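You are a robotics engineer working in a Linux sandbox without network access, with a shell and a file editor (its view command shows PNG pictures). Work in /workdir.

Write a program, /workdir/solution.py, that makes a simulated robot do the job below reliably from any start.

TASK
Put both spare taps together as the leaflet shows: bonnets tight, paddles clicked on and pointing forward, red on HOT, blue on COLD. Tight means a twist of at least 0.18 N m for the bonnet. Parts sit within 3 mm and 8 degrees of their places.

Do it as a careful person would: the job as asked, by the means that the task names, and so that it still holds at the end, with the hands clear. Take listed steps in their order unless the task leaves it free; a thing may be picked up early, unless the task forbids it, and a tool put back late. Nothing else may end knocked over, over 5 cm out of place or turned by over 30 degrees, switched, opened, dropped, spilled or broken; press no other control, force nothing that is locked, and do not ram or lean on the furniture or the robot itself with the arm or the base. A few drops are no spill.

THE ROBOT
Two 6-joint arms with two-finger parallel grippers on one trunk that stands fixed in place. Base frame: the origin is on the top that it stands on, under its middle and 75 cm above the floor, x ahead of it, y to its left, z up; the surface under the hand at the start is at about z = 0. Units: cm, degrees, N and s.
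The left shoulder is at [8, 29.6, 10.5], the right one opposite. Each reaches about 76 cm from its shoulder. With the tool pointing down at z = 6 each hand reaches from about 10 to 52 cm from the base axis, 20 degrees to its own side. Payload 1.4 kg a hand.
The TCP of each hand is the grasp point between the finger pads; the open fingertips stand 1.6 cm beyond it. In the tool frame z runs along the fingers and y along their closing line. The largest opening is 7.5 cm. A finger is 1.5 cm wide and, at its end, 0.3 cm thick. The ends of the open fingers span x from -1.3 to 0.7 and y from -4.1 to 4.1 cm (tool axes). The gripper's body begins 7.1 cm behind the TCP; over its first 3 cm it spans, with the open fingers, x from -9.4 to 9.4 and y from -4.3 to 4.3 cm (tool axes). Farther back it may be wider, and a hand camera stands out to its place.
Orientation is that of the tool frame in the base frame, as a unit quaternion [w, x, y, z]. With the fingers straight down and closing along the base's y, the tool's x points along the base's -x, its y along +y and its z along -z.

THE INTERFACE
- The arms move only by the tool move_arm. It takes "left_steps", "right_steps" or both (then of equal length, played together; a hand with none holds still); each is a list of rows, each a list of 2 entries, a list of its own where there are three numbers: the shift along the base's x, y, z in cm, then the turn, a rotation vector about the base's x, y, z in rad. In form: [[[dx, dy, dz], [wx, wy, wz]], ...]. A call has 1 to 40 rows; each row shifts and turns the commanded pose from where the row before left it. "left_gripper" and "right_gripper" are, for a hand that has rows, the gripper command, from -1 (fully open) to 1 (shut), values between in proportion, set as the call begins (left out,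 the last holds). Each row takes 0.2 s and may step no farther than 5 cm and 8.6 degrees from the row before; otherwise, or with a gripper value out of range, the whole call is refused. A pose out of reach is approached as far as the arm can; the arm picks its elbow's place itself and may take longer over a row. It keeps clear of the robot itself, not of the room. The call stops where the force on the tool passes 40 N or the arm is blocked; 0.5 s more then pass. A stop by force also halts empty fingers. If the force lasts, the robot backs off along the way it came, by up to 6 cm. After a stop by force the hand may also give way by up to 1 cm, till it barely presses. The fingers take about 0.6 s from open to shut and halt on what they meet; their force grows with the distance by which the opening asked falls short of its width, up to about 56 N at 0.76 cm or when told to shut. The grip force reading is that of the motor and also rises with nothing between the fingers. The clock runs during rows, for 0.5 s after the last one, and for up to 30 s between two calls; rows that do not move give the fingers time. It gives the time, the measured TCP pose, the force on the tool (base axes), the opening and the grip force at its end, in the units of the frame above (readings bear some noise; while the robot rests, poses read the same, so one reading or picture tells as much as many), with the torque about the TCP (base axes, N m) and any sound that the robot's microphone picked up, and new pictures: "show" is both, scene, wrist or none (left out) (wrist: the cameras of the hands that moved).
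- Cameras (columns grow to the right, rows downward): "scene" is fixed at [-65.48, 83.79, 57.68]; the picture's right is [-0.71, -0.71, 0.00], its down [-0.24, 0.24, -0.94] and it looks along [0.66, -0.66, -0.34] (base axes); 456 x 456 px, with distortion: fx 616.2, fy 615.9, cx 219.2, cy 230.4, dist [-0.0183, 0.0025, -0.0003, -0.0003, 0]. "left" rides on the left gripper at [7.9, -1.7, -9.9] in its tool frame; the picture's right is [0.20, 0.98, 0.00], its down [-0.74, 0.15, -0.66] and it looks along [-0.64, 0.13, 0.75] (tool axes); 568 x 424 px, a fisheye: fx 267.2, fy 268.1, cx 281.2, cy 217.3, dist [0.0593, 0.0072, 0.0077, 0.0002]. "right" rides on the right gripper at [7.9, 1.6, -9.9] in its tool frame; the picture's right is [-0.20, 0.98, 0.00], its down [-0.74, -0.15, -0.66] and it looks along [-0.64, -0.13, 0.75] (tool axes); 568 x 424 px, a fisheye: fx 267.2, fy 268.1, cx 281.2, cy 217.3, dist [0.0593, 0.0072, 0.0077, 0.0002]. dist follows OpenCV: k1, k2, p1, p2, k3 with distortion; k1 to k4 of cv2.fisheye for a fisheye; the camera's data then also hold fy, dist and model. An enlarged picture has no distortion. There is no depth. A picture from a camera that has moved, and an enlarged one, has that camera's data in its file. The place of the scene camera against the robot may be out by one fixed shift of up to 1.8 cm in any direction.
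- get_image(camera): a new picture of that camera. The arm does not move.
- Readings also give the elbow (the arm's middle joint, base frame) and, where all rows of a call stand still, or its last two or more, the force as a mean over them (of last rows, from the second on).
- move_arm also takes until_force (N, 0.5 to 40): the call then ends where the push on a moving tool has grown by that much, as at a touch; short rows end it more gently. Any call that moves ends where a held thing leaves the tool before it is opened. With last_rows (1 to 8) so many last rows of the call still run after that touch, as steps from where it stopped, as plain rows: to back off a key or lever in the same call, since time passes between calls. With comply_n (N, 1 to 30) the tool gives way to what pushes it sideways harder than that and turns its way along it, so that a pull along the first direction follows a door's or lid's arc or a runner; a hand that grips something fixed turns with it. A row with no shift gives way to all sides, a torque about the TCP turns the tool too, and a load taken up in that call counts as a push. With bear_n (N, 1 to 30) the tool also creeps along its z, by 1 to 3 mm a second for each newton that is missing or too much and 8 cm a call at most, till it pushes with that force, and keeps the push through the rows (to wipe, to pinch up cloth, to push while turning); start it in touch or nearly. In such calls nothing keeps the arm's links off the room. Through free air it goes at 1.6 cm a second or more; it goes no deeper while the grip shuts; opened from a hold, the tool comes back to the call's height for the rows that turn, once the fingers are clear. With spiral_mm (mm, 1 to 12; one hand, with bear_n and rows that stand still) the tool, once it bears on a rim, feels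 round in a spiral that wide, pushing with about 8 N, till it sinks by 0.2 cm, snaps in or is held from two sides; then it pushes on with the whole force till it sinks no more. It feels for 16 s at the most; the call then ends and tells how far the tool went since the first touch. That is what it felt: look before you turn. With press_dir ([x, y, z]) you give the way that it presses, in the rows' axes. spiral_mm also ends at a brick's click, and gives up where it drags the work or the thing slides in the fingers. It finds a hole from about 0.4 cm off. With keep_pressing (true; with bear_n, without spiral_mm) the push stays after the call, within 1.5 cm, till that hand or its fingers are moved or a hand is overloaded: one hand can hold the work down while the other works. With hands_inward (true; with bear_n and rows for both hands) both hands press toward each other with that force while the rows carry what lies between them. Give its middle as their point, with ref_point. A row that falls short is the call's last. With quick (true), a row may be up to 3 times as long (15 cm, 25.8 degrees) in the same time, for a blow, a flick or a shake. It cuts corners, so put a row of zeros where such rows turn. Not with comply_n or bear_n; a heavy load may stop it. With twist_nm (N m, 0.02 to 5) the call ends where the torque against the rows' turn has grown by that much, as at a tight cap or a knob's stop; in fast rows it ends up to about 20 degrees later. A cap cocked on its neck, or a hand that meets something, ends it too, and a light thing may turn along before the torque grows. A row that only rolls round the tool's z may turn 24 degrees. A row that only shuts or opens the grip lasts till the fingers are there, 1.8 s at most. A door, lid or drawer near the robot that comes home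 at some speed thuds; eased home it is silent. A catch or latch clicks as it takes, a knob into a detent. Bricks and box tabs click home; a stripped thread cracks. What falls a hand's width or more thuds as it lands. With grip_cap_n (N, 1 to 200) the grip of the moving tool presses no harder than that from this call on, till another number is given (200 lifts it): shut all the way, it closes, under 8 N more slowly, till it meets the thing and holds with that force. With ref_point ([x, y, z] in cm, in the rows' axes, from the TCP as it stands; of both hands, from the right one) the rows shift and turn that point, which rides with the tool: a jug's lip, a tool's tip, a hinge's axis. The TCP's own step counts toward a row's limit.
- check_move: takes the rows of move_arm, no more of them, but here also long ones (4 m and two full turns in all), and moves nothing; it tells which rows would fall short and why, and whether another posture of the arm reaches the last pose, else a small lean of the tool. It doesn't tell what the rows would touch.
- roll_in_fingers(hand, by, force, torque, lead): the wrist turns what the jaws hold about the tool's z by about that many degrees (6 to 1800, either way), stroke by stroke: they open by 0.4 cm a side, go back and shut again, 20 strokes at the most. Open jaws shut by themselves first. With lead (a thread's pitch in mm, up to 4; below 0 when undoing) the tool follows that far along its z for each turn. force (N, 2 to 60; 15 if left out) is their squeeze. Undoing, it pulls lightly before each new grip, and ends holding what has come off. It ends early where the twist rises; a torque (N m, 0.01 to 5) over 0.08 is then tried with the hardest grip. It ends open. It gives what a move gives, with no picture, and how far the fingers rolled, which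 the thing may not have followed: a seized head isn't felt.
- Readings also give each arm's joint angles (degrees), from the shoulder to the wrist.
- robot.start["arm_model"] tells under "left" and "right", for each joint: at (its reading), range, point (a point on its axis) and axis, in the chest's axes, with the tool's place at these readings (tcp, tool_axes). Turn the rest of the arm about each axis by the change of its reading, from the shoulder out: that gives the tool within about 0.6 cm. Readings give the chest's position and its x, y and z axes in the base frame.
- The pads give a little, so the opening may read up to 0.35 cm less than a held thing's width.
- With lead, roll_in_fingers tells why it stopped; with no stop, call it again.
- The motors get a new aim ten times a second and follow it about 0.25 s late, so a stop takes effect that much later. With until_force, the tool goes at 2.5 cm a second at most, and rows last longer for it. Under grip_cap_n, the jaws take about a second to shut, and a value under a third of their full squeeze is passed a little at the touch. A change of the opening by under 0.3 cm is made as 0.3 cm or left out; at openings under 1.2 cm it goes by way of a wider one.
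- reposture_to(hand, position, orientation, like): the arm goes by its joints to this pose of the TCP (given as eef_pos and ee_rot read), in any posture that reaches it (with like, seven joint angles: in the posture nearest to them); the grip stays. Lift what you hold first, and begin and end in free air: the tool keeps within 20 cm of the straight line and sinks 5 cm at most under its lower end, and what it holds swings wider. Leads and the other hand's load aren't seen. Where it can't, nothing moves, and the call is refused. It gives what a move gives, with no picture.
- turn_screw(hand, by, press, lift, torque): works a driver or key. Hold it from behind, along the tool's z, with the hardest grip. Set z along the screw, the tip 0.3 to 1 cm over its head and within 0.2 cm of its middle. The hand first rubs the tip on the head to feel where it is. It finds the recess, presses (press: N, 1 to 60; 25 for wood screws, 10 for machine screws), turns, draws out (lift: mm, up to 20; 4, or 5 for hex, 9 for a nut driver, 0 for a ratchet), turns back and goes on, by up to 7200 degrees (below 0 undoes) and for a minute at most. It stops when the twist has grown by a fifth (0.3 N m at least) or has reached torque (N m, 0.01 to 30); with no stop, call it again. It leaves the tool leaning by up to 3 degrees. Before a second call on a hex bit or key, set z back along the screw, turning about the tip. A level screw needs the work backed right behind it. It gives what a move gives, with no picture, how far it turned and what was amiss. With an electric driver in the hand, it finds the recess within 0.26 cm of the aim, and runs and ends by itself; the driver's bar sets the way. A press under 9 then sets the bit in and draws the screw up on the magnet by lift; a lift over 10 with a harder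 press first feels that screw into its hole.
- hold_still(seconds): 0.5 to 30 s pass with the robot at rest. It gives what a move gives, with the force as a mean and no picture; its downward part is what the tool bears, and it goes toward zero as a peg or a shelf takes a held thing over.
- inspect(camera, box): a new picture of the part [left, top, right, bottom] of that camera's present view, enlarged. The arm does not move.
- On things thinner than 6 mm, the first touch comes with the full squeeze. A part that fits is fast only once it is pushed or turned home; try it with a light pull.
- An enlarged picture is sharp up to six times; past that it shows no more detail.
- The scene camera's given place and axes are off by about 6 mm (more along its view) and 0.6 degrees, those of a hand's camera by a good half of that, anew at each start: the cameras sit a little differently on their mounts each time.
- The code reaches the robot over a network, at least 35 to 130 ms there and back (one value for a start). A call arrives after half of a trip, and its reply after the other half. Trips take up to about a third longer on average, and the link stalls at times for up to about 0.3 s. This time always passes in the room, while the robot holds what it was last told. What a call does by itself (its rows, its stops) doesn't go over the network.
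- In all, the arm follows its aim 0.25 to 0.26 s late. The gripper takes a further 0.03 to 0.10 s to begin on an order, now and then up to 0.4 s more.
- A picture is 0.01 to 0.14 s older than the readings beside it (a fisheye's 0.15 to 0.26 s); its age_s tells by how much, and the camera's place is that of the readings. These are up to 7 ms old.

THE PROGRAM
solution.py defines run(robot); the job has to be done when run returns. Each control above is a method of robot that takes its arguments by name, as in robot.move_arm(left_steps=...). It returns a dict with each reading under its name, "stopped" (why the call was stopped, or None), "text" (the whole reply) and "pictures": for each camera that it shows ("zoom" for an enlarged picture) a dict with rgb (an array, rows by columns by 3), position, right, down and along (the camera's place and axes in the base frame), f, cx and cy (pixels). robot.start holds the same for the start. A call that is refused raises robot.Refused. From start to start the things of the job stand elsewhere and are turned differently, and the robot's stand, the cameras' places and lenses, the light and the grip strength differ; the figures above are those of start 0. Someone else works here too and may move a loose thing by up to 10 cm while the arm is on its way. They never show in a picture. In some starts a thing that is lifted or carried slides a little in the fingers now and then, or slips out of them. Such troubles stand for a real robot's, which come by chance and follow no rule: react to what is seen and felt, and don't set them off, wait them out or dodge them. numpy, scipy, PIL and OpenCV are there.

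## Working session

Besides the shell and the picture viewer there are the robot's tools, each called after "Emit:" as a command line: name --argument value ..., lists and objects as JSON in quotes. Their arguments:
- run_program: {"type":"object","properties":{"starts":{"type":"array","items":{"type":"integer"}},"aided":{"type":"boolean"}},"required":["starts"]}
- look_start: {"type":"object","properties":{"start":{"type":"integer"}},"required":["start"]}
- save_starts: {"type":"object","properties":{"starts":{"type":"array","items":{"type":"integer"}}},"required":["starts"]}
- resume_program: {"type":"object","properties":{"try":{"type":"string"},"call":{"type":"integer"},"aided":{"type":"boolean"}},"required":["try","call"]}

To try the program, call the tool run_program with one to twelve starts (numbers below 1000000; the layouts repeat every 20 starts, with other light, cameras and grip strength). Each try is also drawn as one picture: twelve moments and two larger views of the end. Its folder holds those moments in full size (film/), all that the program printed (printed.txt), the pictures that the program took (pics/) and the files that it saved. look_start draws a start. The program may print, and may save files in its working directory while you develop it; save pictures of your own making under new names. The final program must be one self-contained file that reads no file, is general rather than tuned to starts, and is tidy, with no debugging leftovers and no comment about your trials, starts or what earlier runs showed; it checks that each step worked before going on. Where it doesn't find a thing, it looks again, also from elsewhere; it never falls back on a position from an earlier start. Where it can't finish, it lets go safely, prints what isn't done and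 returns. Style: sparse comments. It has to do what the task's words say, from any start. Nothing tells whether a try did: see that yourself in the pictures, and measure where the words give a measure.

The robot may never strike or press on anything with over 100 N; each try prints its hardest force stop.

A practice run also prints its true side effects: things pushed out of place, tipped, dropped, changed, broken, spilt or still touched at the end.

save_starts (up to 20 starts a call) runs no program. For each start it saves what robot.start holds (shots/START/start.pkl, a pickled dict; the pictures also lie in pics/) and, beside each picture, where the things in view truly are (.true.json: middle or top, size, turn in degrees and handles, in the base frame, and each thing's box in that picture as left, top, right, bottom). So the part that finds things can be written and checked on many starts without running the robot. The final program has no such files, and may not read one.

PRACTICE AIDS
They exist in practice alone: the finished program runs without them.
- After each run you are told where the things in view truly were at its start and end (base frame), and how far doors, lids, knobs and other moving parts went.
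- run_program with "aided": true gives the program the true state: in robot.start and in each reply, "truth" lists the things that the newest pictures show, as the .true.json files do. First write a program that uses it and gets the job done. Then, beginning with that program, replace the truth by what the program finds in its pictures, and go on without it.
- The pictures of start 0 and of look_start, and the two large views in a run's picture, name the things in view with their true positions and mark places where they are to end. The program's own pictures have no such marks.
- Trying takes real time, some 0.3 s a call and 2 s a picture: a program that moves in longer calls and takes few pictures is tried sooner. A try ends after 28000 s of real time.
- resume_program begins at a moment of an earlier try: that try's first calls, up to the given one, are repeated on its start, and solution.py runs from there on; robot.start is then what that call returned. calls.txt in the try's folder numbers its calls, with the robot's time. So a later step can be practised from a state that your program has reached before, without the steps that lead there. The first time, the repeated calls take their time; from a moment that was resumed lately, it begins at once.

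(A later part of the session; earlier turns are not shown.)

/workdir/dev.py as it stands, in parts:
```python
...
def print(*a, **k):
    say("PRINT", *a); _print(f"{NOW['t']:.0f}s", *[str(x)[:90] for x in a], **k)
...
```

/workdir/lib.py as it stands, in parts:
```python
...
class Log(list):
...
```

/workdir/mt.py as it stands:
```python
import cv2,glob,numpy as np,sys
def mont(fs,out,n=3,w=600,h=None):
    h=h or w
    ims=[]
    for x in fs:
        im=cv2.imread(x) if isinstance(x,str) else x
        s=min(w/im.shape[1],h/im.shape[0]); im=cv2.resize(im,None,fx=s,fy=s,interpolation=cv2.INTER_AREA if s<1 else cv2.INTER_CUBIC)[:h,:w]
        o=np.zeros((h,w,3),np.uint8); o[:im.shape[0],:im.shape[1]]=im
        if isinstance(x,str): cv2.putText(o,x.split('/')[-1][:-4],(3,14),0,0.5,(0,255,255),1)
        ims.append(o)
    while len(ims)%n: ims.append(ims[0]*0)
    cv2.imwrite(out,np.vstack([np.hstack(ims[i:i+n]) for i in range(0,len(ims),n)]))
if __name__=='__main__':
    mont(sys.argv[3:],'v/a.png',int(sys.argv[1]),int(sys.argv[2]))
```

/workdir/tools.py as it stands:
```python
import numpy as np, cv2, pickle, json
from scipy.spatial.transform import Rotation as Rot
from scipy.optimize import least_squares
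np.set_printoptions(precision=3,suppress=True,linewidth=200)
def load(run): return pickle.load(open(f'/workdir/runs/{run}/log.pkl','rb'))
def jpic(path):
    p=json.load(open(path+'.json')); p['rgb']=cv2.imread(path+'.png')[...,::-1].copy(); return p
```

```bash
cd /workdir && cat ov.py; python3 - <<'E'
from lib import *
L=Log('024_start241')
for i in (154,159,228,300,330): print([t for t in L[i][2].get('truth') or [] if t['name']=='seal cup'])
E
sed -n '/c290 539s. PRINT/,/insist fit .*valve/p' runs/024_start241/trace.txt | cut -c1-170 | grep -v "board\|  map\| sight" | head -40; rm -f v/a.png; python3 ov.py 024_start241 4 380 154 155 159 159r 228 229 233 233r
```

```text
from lib import *
import sys
# ov.py RUN NCOL WIDTH idx...   (idx with suffix r = raw)
L=Log(sys.argv[1]); ims=[]
for a in sys.argv[4:]:
    i=int(a.rstrip('r')); v=L.view(i)
    items=[] if a.endswith('r') else [(TAP if n=='tap' else KINDS[n].shape,T) for n,T in v.meta['drawn']]
    ims.append(tag(overlay(v,items),i))
mont(ims,'v/a.png',int(sys.argv[2]),int(sys.argv[3]))
[{'name': 'seal cup', 'centre': [16.8, 9.3, 1.4], 'size': [1.9, 1.9, 2.0], 'yaw': -178.0, 'tilt': 91, 'foot_top_z': [0.5, 2.4]}, {'name': 'seal cup', 'centre': [28.3, -3.0, 5.7], 'size': [1.9, 1.9, 2.0], 'yaw': 52.0, 'tilt': 0, 'foot_top_z': [4.7, 6.7]}]
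[{'name': 'seal cup', 'centre': [16.8, 9.3, 1.4], 'size': [1.9, 1.9, 2.0], 'yaw': -178.0, 'tilt': 91, 'foot_top_z': [0.5, 2.4]}, {'name': 'seal cup', 'centre': [28.3, -3.0, 5.7], 'size': [1.9, 1.9, 2.0], 'yaw': 52.0, 'tilt': 0, 'foot_top_z': [4.7, 6.7]}]
[{'name': 'seal cup', 'centre': [16.8, 9.3, 1.4], 'size': [1.9, 1.9, 2.0], 'yaw': -178.0, 'tilt': 91, 'foot_top_z': [0.5, 2.4]}, {'name': 'seal cup', 'centre': [28.3, -3.0, 5.7], 'size': [1.9, 1.9, 2.0], 'yaw': 52.0, 'tilt': 0, 'foot_top_z': [4.7, 6.7]}]
[{'name': 'seal cup', 'centre': [16.8, 9.3, 1.4], 'size': [1.9, 1.9, 2.0], 'yaw': -178.0, 'tilt': 91, 'foot_top_z': [0.5, 2.4]}, {'name': 'seal cup', 'centre': [28.3, -3.0, 5.7], 'size': [1.9, 1.9, 2.0], 'yaw': 52.0, 'tilt': 0, 'foot_top_z': [4.7, 6.7]}]
[{'name': 'seal cup', 'centre': [16.8, 9.3, 1.4], 'size': [1.9, 1.9, 2.0], 'yaw': -178.0, 'tilt': 91, 'foot_top_z': [0.5, 2.4]}, {'name': 'seal cup', 'centre': [28.3, -3.0, 5.7], 'size': [1.9, 1.9, 2.0], 'yaw': 52.0, 'tilt': 0, 'foot_top_z': [4.7, 6.7]}]
[290 c290 539s] PRINT no seal cup is to be had; trying again
[290 c290 539s]  recover
[290 c290 539s]  search seal cup
[301 c301 554s]  choose left cost 8.2 G [15.97  8.57  2.4 ] yaw -147 pitch -31  seal cup [16.55  8.94  1.42] lean 90 yaw -147 sc 0.68
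[304 c304 583s]   relocate 304 seal cup [16.48  8.91  1.31] lean 90 yaw -147 sc 0.51 [-0.63 -0.35 -1.01]
[304 c304 583s]   relocate 304 spring [18.5   4.82  1.21] lean 0 yaw -0 sc 0.69 [ 0.02  0.   -0.03]
[305 c305 583s]   relocate 305 seal cup [16.42  8.91  1.22] lean 90 yaw 123 sc 0.53 [ 0.03 -0.26 -1.26]
[305 c305 583s]  choose left cost 10.8 G [15.92  9.68  2.22] yaw -57 pitch 46  seal cup [16.42  8.91  1.22] lean 90 yaw 123 sc 0.64
[309 c309 616s]   relocate 309 None None
[309 c309 616s] PRINT the seal cup is not where it was; trying again
[309 c309 616s]  recover
[310 c310 618s]  search seal cup
[336 c336 654s]  choose left cost 7.9 G [15.99  8.56  2.42] yaw -147 pitch -31  seal cup [16.56  8.94  1.43] lean 90 yaw -147 sc 0.71
[339 c339 683s]   relocate 339 seal cup [16.48  8.91  1.34] lean 90 yaw -147 sc 0.51 [-0.86 -0.25 -0.97]
[339 c339 683s]   relocate 339 spring [18.5   4.84  1.19] lean 0 yaw 0 sc 0.70 [-0.09  0.29 -0.1 ]
[340 c340 683s]   relocate 340 seal cup [16.47  8.91  1.48] lean 90 yaw -147 sc 0.51 [-0.94 -0.25  0.5 ]
[340 c340 683s]  choose left cost 7.9 G [15.89  8.54  2.47] yaw -147 pitch -31  seal cup [16.47  8.91  1.48] lean 90 yaw -147 sc 0.71
[342 c342 699s]   relocate 342 seal cup [16.46  8.92  1.23] lean 90 yaw -147 sc 0.52 [-0.12  0.1  -2.55]
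[343 c343 701s]   lower left 0.03 z 2.24 F [-0.4, -0.1, 0.6]
[344 c344 704s]   close 1.53 5.60 F [-0.1, 0.5, -0.8]
[345 c345 704s]   held 345 True 0.55 open 1.53 mid [0.14 0.01 1.15] moved [-0.1   0.09 -0.73] [-0.09 -0.27  0.17]
[346 c346 706s]  put_down left cost 3.5 G [17.62 11.16  2.42] yaw -30 pitch 49 
[350 c350 717s]   relocate 350 spring [18.42  5.01  1.17] lean 0 yaw 0 sc 0.44 [-0.82  1.87 -0.17]
[351 c351 717s]   held 351 True 0.57 open 1.53 mid [0.14 0.01 1.17] moved [-0.09  0.03  0.18] [ 0.   -0.01  0.04]
[352 c352 722s]   stop/heard: stopped in row 3 (left hand): the force on the tool changed by as much None
[352 c352 722s]   lower left 0.20 z 2.48 F [0.9, -0.5, 0.8]
[354 c354 726s]  choose left cost 1.1 G [18.29 10.78  3.25] yaw -12 pitch -0  seal cup [18.29 10.78  1.55] lean 0 yaw -30 sc 1.00
[357 c357 730s]   relocate 357 seal cup [18.09 11.04  1.51] lean 0 yaw -30 sc 0.90 [-1.98  2.55 -0.47]
[357 c357 730s]   relocate 357 spring [18.56  4.9   1.17] lean 0 yaw 0 sc 0.69 [ 1.38 -1.15 -0.07]
[358 c358 730s]   relocate 358 seal cup [18.1  11.04  1.51] lean 0 yaw -30 sc 0.90 [0.01 0.01 0.04]
[358 c358 730s]  choose left cost 0.6 G [18.1  11.04  3.21] yaw -42 pitch -0  seal cup [18.1  11.04  1.51] lean 0 yaw -30 sc 0.90
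[362 c362 735s]   relocate 362 seal cup [18.14 10.98  1.48] lean 0 yaw -30 sc 0.90 [ 0.48 -0.6  -0.3 ]
[363 c363 737s]   lower left -0.01 z 3.17 F [0.5, -0.1, 0.2]
[364 c364 741s]   close 1.43 9.60 F [0.1, 0.0, -0.8]
[365 c365 741s]   held 365 True 0.83 open 1.43 mid [0.01 0.01 1.59] moved [ 0.3   0.06 -0.36] [0.53 0.88 0.74]
[366 c366 743s]  insert left cost 0.2 G [28.04  6.76  9.24] yaw -46 pitch 1 HOT
[369 c369 746s]   held 369 True 0.74 open 1.56 mid [0.04 0.   1.58] moved [ 0.28 -0.02 -0.1 ] [-0.73  0.3  -0.4 ]
[369 c369 746s]   tap 369 HOT moved [ 0.73  0.13 -0.13] part [-2.82 -0.94 91.47] lean [-0.05 -0.57]
[372 c372 750s]   held 372 True 0.78 open 1.56 mid [0.04 0.01 1.57] moved [ 0.05  0.06 -0.08] [-0.33  0.01 -0.39]
[372 c372 750s]   tap 372 HOT moved [-0.03 -0.87  0.34] part [ 0.43  1.36 73.25] lean [ 0.01 -0.34]
```

View /workdir/v/a.png

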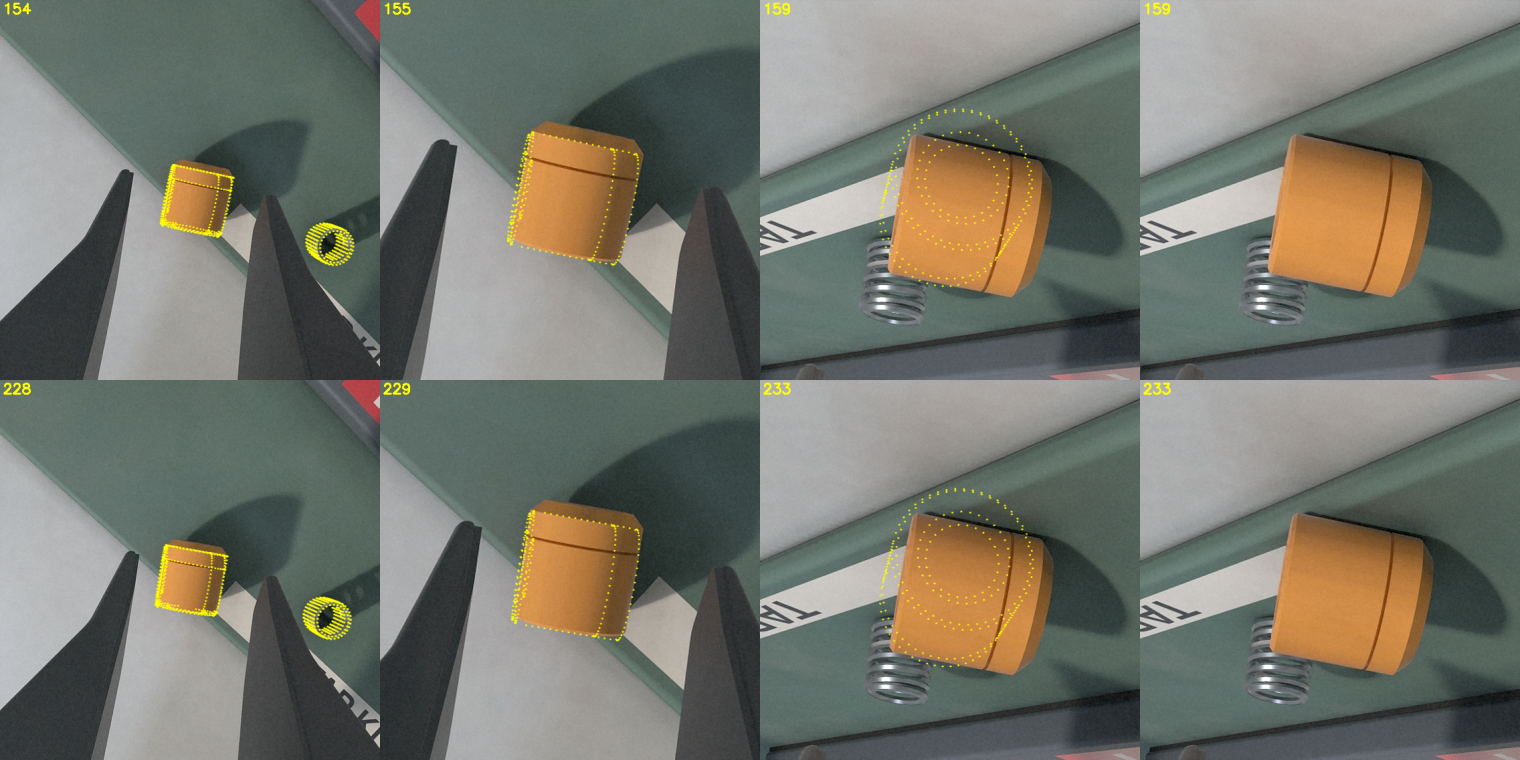

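```bash
cd /workdir && sed -n 1,100p src/b_shapes.py; sed -n 59,219p src/c_vision.py
```

```text
# ---------------------------------------------------------------- shapes
# An edge sample is a row of point, tangent and kind. The side that is lighter, redder or bluer
# lies to the left of the tangent. A TEXTURE sample has a sure direction but no sure place.

LIGHT, RED, BLUE, ANY, TEXTURE = range(5)


def line(a, b, n, kind=ANY):
    a, b = np.array(a, float), np.array(b, float)
    t = 0.04 + 0.92 * (np.arange(n) + 0.5) / n
    return np.c_[a + t[:, None] * (b - a), np.tile(unit(b - a), (n, 1)), np.full(n, kind)]


def chain(corners, step, kind=ANY):
    corners = np.array(corners, float)
    return np.vstack([line(a, b, int(norm(b - a) / step) + 1, kind) for a, b in zip(corners, corners[1:])])


def rectangle(x0, x1, y0, y1, z, step, kind):
    return chain([(x0, y0, z), (x1, y0, z), (x1, y1, z), (x0, y1, z), (x0, y0, z)], step, kind)


def ring(r, z, step=0.12, kind=ANY, way=1):
    n = int(2 * np.pi * r / step)
    a = np.arange(n) * 2 * np.pi / n
    c, s = np.cos(a), np.sin(a)
    return np.c_[r * c, r * s, z + 0 * a, -way * s, way * c, 0 * a, np.full(n, kind)]


def moved(T, edges):
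    return np.c_[apply(T, edges[:, :3]), edges[:, 3:6] @ T[:3, :3].T, edges[:, 6]]


class Shape:
    """Fixed edges, round walls (radius, foot, top) about z, and further solids."""
    wiry, blur = False, 1.5

    def __init__(self, edges, walls=(), solids=()):
        self.fixed = np.vstack(edges)
        self.walls = walls
        self.solids = [cylinder(*w) for w in walls] + list(solids)

    def edges(self, eye):
        found = [self.fixed]
        far = np.hypot(eye[0], eye[1])
        for r, z0, z1 in self.walls:
            if far > 1.5 * r:
                for a in heading(eye) + np.array([1, -1]) * np.arccos(r / far):
                    x, y = r * np.cos(a), r * np.sin(a)
                    found.append(chain([(x, y, z0), (x, y, z1)], 0.12))
        found = np.vstack(found)
        return found[~hidden(found[:, :3], eye, self.solids, -0.025)]


class Coil(Shape):
    """Wire wound about z: a texture on its outside, and on its inside where that shows through an end."""
    wiry, blur = True, 1.0

    def __init__(self, outer, inner, length):
        turns = np.linspace(0.1, length - 0.08, 8)
        super().__init__([ring(outer, z, 0.12, ANY if z in turns[[0, -1]] else TEXTURE) for z in turns]
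                         + [ring(inner + 0.04, z) for z in (0.02, length)], [(outer, turns[0], turns[-1])])
        self.lining, self.inner, self.length = np.vstack([ring(inner, z, 0.12, TEXTURE) for z in turns]), inner, length

    def edges(self, eye):
        sight = eye - self.lining[:, :3]
        exits = self.lining[:, :3] + sight * ((np.clip(eye[2], 0, self.length) - self.lining[:, 2]) / sight[:, 2])[:, None]
        return np.vstack([super().edges(eye), self.lining[norm(exits[:, :2]) < self.inner - 0.03]])


class Squeezed(Shape):
    """A soft shape, narrowed along its y."""

    def __init__(self, shape, share):
        self.shape, self.scale = shape, np.array([1, min(share, 1), 1])

    def edges(self, eye):
        found = self.shape.edges(eye / self.scale)
        return np.c_[found[:, :3] * self.scale, unit(found[:, 3:6] * self.scale), found[:, 6]]


class Landmarks(Shape):
    """The board's outline and some marks on it, sampled evenly as seen from the eye."""

    def edges(self, eye):
        outline = BOARD.copy()
        outline[((eye - outline[:, :3]) * np.cross(UP, outline[:, 3:6])).sum(1) > 0, 2] = 0.05
        found = np.vstack([outline, self.fixed])
        sight = found[:, :3] - eye
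        span = MARK_STEP * norm(np.cross(found[:, 3:6], unit(sight))) / norm(sight)
        found = found[np.diff(np.floor(np.cumsum(span) / 0.022), prepend=0) > 0]
        return found[~hidden(found[:, :3], eye, self.solids, -0.025)]


def round_shape(rings, walls):
    return Shape([ring(*r) for r in rings], walls)


BOARD_TOP, PLATE_TOP = 0.5, 1.6
    def scale(self, P):
        """Pixels per cm at a point."""
        side = unit(np.cross(P - self.eye, self.T[:3, 1])) * 0.1
        return 10 * norm(self.project(P + side) - self.project(P))

    def smooth(self, sigma):
        if sigma not in self.cache:
            self.cache[sigma] = cv2.GaussianBlur(self.rgb.astype(np.float32), (0, 0), sigma)
        return self.cache[sigma]

    def sample(self, uv, sigma, image=None):
        uv = np.asarray(uv, np.float32)
        flat = uv.reshape(-1, uv.shape[-2], 2)
        image = self.smooth(sigma) if image is None else image
        got = cv2.remap(image, flat, None, cv2.INTER_LINEAR, borderMode=cv2.BORDER_REPLICATE)
        return got.reshape(uv.shape[:-1] + (-1,))

    def grain(self, sigma, fine=False):
        """Edge direction as a double angle, of length near 1 on an edge and near 0 elsewhere; or that of fine lines."""
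        if (sigma, fine) not in self.cache:
            image = self.smooth(sigma) - self.smooth(2.5 * sigma) if fine else self.smooth(sigma)
            gx, gy = (cv2.Sobel(image, -1, i, 1 - i, scale=0.125) for i in (1, 0))
            xx, yy, xy = (gx * gx).mean(2), (gy * gy).mean(2), (gx * gy).mean(2)
            floor = 6 * np.median(xx + yy) + (0.7 / sigma) ** 2
            if fine:
                xx, yy, xy = (cv2.GaussianBlur(c, (0, 0), 1.5 * sigma) for c in (xx, yy, xy))
            grain = np.dstack([xx - yy, 2 * xy]) / (xx + yy + floor)[..., None]
            self.cache[sigma, fine] = grain - self.known * (grain * self.known).sum(2, keepdims=True).clip(0)
        return self.cache[sigma, fine]

    def outline(self, shape, T, blocks=()):
        """The edge samples of a shape at pose T that this picture shows, with pixels and normals."""
        edges = shape.edges(apply(inv(T), self.eye))
        world = moved(T, edges)
        uv = self.project(world[:, :3])
        t = unit(self.project(world[:, :3] + 0.01 * world[:, 3:6]) - uv)
        ok = self.inside(uv)
        ok[ok] = ~hidden(world[ok, :3], self.eye, self.blocks + list(blocks), 0.06)
        return edges[ok], uv[ok], np.c_[t[ok, 1], -t[ok, 0]]

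    def snap(self, kinds, uv, n, reach):
        """Offsets along the normals to the nearest good edges, and where there is one."""
        s = np.arange(-reach - 1.5, reach + 1.51, 0.5)
        along = uv[:, None] + s[:, None] * n[:, None]
        t = (n[:, ::-1] * [1, -1])[:, None] * (1 if self.fisheye else 2)
        rgb = sum(self.sample(along + k * t, 0.7 if self.fisheye else 0.9) for k in (-1, 0, 1)) / 3
        d = (rgb[:, 3:] - rgb[:, :-3]) / 1.5
        mixes = np.array([[1 / 3, 1 / 3, 1 / 3], [1, -0.5, -0.5], [-0.5, -0.5, 1], [0, 0, 0], [0, 0, 0]])
        g = np.where((kinds == ANY)[:, None], norm(d) / 3 ** 0.5, np.einsum("isc,ic->is", d, mixes[kinds.astype(int)]))
        s = s[1:-2] + 0.25
        peak = (g[:, 1:-1] >= g[:, 2:]) & (g[:, 1:-1] > g[:, :-2]) & (g[:, 1:-1] > 1.3)
        merit = peak * np.sqrt(g[:, 1:-1].clip(0)) * np.exp(-0.5 * (s[1:-1] / (0.6 * reach)) ** 2)
        i, rows = merit.argmax(1) + 1, np.arange(len(uv))
        a, b, c = g[rows, i - 1], g[rows, i], g[rows, i + 1]
        return s[i] + 0.25 * (a - c) / np.minimum(a - 2 * b + c, -1e-6), peak.any(1)

    def agreement(self, shape, T, blocks=(), sigma=1.0):
        """For each edge sample of a shape, how well the picture follows it: up to 1."""
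        _, uv, n = self.outline(shape, T, blocks)
        if len(uv) < 12:
            return np.zeros(1)
        grain = self.sample(uv, sigma, self.grain(sigma, shape.wiry))
        return grain[:, 0] * (n[:, 0] ** 2 - n[:, 1] ** 2) + grain[:, 1] * 2 * n[:, 0] * n[:, 1]

    def support(self, shape, T, blocks=(), sigma=1.0):
        return float(self.agreement(shape, T, blocks, sigma).mean())

    def tint(self, shape, T, blocks=()):
        """The median colour within a shape's outline, less its brightness."""
        uv = self.outline(shape, T, blocks)[1]
        pairs = np.random.default_rng(0).integers(len(uv), size=(2, 150))
        return np.median(chroma(self.sample(uv[pairs].mean(0), 1.5)), 0)

    def slide(self, shape, T, reach, blocks=(), sigma=1.5):
        """The best shift in the picture, up to reach pixels, of a shape's outline, and its support."""
        _, uv, n = self.outline(shape, T, blocks)
        if len(uv) < 12:
            return np.zeros(2), 0.0
        reach, step = int(reach), max(1, int(sigma))
        key = (sigma, shape.wiry, reach)
        if key not in self.cache:
            self.cache[key] = [np.pad(c, reach) for c in cv2.split(self.grain(sigma, shape.wiry))]
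        cos, sin = self.cache[key]
        skip = len(uv) // 160 + 1
        total = 0
        for (u, v), (a, b) in zip(np.round(uv[::skip]).astype(int), n[::skip].astype(np.float32)):
            cut = np.s_[v:v + 2 * reach + 1:step, u:u + 2 * reach + 1:step]
            total = total + cos[cut] * (a * a - b * b) + sin[cut] * (2 * a * b)
        v, u = np.unravel_index(total.argmax(), total.shape)
        return np.array([u, v]) * step - reach, float(total.max() / len(uv[::skip]))


def fit(views, shape, T, spread, reaches, blocks=(), prior=None):
    """Draws a shape onto the edges in the views. spread is the doubt in the prior pose, in the shape's axes.

    Gives the pose and the information matrix of the edges.
    """
    prior = T if prior is None else prior
    weight = np.diag(1 / np.square(spread)) if np.ndim(spread) == 1 else np.linalg.inv(spread)
    info = np.zeros((6, 6))
    for reach in reaches:
        pairs = []
        for view in views:
            edges, uv, n = view.outline(shape, T, blocks)
            if len(uv) > 5:
                d, ok = view.snap(edges[:, 6], uv, n, reach)
                pairs.append((view, edges[ok, :3], (uv + d[:, None] * n)[ok], n[ok]))
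        if not pairs:
            break

        def misses(at):
            return np.concatenate([((v.project(apply(at, P)) - uv) * n).sum(1) for v, P, uv, n in pairs])

        base = misses(T)
        J = np.array([misses(nudged(T, d * 1e-4)) - base for d in np.eye(6)]).T / 1e-4
        x, off = np.zeros(6), gap(prior, T)
        noise = 0.8 if views[0].fisheye else 2.0
        for _ in range(6):
            w = 1 / (1 + ((base + J @ x) / max(noise / 2.5, reach / 4)) ** 2) / noise ** 2
            info = J.T @ (w[:, None] * J)
            x = -np.linalg.solve(info + weight, J.T @ (w * base) + weight @ off)
        T = nudged(T, x)
    return T, info


def swivel(view, shape, T, reach, blocks=()):
    """Turns a shape about the eye, by up to reach pixels, to where it meets the picture's edges best."""
    eye, axis = pose(p=view.eye), view.T[:3, 2]
    tries = [about(eye, a * axis) @ T for a in np.arange(-6, 6.1, 1.5) * DEG]
    (shift, _), T = max(((view.slide(shape, t, reach, blocks, 2.0), t) for t in tries), key=lambda pair: pair[0][1])
    uv = view.outline(shape, T, blocks)[1]
    if len(uv) < 12:
        return T
    R = Rotation.align_vectors(view.ray(uv + shift), view.ray(uv))[0].as_matrix()
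    return eye @ pose(R) @ inv(eye) @ T


def find_labels(view, centre, span):
    """Looks for the HOT and COLD labels round a place. Gives their match (up to 1) and the holder's pose."""
    step = 0.25
    xs, ys = (np.arange(c - s, c + s, step) for c, s in zip(centre, np.add(span, 11)))
    points = np.dstack([*np.meshgrid(xs, ys, indexing="ij"), np.full((len(xs), len(ys)), PLATE_TOP)])
    uv = view.project(points)
    rgb = view.sample(uv, 0.7) * view.inside(uv)[..., None]
    tint = chroma(rgb)
    red, blue = (np.clip((c - 0.05) / 0.25, 0, 1).astype(np.float32) for c in (tint[..., 0], tint[..., 2] - 0.12))
    a, b = np.meshgrid(*[np.arange(-11, 11, step)] * 2, indexing="ij")
    best = (0.0, None)
    for yaw in np.arange(-30, 31, 3) * DEG:
        x, y = np.cos(yaw) * a + np.sin(yaw) * b, np.cos(yaw) * b - np.sin(yaw) * a
        matches = []
        for image, s in ((red, 1), (blue, -1)):
            out = np.maximum(np.abs(x + 3.67) - 0.92, np.abs(y - 5 * s) - 2.8)
            core, rim = out < 0, (out > 0.3) & (out < 1.2)
            matches.append(cv2.matchTemplate(image, (core / core.sum() - rim / rim.sum()).astype(np.float32), cv2.TM_CCORR))
        match = np.sqrt(matches[0].clip(0) * matches[1].clip(0))
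        if match.max() > best[0]:
            i, j = np.unravel_index(match.argmax(), match.shape)
            best = (float(match.max()), pose(turn(yaw * UP), (xs[i] + 11, ys[j] + 11, 0)))
    return best
```

```bash
cd /workdir && sed -n 100,160p src/b_shapes.py; rm -f v/a.png; python3 ov.py 024_start241 4 380 340 342 342r 345 358 358r 365 372
```

```text
BOARD_TOP, PLATE_TOP = 0.5, 1.6
RIM = 7.12
TAPS = {"HOT": np.array([-0.215, 5.0, 0]), "COLD": np.array([-0.215, -5.0, 0])}
HOLDER_SOLIDS = [box(-5, 5, -10, 10, 0, PLATE_TOP - 0.08), box(2.9, 3.8, -8.5, 8.5, 0, 5.85)] + [
    solid for x, y, _ in TAPS.values()
    for solid in (cylinder(1.35, 4.2, RIM, x, y), cylinder(1.65, 5.75, 6.05, x, y),
                  cylinder(0.55, 2.6, 4.2, x, y), box(x, 3, y - 0.7, y + 0.7, 4.2, 5.6))]
TAP_WALL = [solid for a in np.arange(12) * np.pi / 6 for solid in placed(pose(turn(a * UP)), [box(1.05, 1.3, -0.35, 0.35, 4.2, 7.05)])]
MARK_STEP = 0.2
LABELS = np.vstack([rectangle(-4.595, -2.765, 2.19, 7.795, PLATE_TOP, MARK_STEP, RED),
                    rectangle(-4.595, -2.765, -7.795, -2.19, PLATE_TOP, MARK_STEP, BLUE)])
BOARD = rectangle(-12.445, 12.47, 28.915, -28.915, 0.4, MARK_STEP, LIGHT)
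TAG = rectangle(-12.075, -10.85, -6.0, 6.0, BOARD_TOP, MARK_STEP, LIGHT)

FINGER = np.array([(0.70, 0.30, 1.35), (0.74, 0.757, -1.31), (0.78, 2.22, -4.85),
                   (0.65, 0.0, 1.45), (-0.58, -0.035, 1.26), (-4.31, 0.15, -3.06)])
FINGER_PARTS = [
    [(0.66, 0, 1.55), (0.68, 0.28, 1.55), (-0.56, 0, 1.55), (-0.56, 0.28, 1.55),
     (0.74, 0.03, -1.3), (0.74, 0.76, -1.3), (-2.85, 0.08, -1.3), (-2.85, 0.6, -1.3)],
    [(0.74, 0.03, -1.3), (0.74, 0.76, -1.3), (-2.85, 0.08, -1.3), (-2.85, 0.6, -1.3),
     (0.78, 0.2, -4.85), (0.78, 2.22, -4.85), (-6.2, 0.2, -4.85), (-6.2, 1.2, -4.85)],
    [(0.8, 0.2, -4.85), (0.8, 2.3, -4.85), (-6.2, 0.2, -4.0), (-9.4, 0.2, -4.85), (-9.4, 0.8, -4.85),
     (0.8, 0.2, -7.1), (0.8, 2.3, -7.1), (-9.4, 0.2, -6), (-9.4, 0.8, -6)]]
FINGER_SOLIDS = {s: [hull(np.array(p) * [1, s, 1]) for p in FINGER_PARTS] for s in (1, -1)}
PALM = box(-9.4, 1.1, -4.5, 4.5, -10, -5.8)


def hand_solids(opening):
    return [PALM] + [solid for s in (1, -1) for solid in placed(pose(p=(0, s * opening / 2, 0)), FINGER_SOLIDS[s])]


def finger_outline(opening):
    """The outline of the open fingers as the hand's own camera sees it."""
    found = []
    for s in (1, -1):
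        tip, kink, root, pad, heel, back = (FINGER + [0, opening / 2, 0]) * [1, s, 1]
        for corners in ((tip, kink, root), (back, heel, pad)):
            found.append(chain(corners[::s], 0.12, LIGHT))
        found.append(line(*[pad + [0, s * 0.02, 0], pad + [0, s * 0.08, 0]][::s], 4, LIGHT))
    return Shape(found)


def paddle_shape():
    top = np.array([(0.6, -0.6, 1.38), (2.6, -1.7, 1.0), (4.99, -1.385, 0.43),
                    (4.99, 1.385, 0.43), (2.6, 1.7, 1.0), (0.6, 0.6, 1.38)])
    low = top - 0.37 * UP
    edges = [ring(0.9, 0.108), ring(0.9, 1.5), ring(0.8, 1.6), chain(top, 0.14), chain(low, 0.14), chain(top[[1, 4]], 0.2)]
    return Shape(edges, [(0.9, 0.108, 1.5)], [hull(np.vstack([top[i], low[i]])) for i in ([0, 1, 4, 5], [1, 2, 3, 4])])


CUP = round_shape([(0.955, 0.143), (0.955, 0.54), (0.955, 1.907), (0.905, 1.966), (0.62, 1.966), (0.497, 1.84)],
                  [(0.955, 0.143, 1.84)])
STEM = round_shape([(0.85, 1.17), (0.85, 1.42), (0.3, 4.29), (0.2, 4.395), (0.46, 0.1)],
                   [(0.85, 1.17, 1.42), (0.3, 1.42, 4.29), (0.46, 0.1, 1.17)])
SPRING = Coil(0.595, 0.46, 1.42)
BONNET = round_shape([(1.38, 0.02), (1.69, 0.02), (1.695, 2.55), (1.645, 2.61), (0.373, 2.575)], [(1.69, 0.02, 2.55)])
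PADDLE = paddle_shape()
TAP = round_shape([(0.993, 7.0), (1.116, RIM), (1.299, RIM), (1.351, 7.07), (1.548, 5.926), (1.601, 5.876),
                   (1.601, 5.675), (1.349, 4.234)], [(1.351, 5.926, 7.0), (1.601, 5.675, 5.876), (1.349, 4.234, 5.675)])
SOCKET = round_shape([(1.0, 0.0), (1.0, 0.82), (0.5, 0.82)], [(1.0, 0.0, 0.82)])
PEG = round_shape([(0.3, 0.0), (0.3, 0.6)], [(0.3, 0.0, 0.6)])
```

```bash
cd /workdir && ls && wc -l src/*.py && ls runs | tail -12
```

```text
base0.py
build.py
calls.py
crop.py
dev.py
ed.py
exp
fake.py
lay.py
lib.py
mf.py
mt.py
o1.txt
o2.txt
old
ov.py
pics
runs
sh.py
shots
shz.py
solution.py
src
start0
stem.pkl
survey.py
sv.pkl
svl.py
t10.py
t11.py
t12.py
t13.py
t14.py
t15.py
t16.py
t17.py
t18.py
t19.py
t20.py
t21.py
t22.py
t23.py
t24.py
t25.py
t26.py
t27.py
t28.py
t29.py
t3.py
t30.py
t31.py
t32.py
t33.py
t34.py
t35.py
t36.py
t37.py
t38.py
t39.py
t4.py
t40.py
t41.py
t42.py
t43.py
t44.py
t45.py
t46.py
t47.py
t48.py
t49.py
t5.py
t50.py
t51.py
t52.py
t53.py
t54.py
t55.py
t56.py
t6.py
t7.py
t8.py
t9.py
tools.py
v
  149 src/a_geom.py
  160 src/b_shapes.py
  219 src/c_vision.py
  352 src/d_arm.py
  202 src/e_scene.py
  231 src/f_find.py
  256 src/g_plan.py
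  506 src/h_job.py
 2075 total
023_start233
023_start235
023_start236
023_start237
024_start235
024_start239
024_start240
024_start241
024_start242
024_start252
024_start254
024_start258
```

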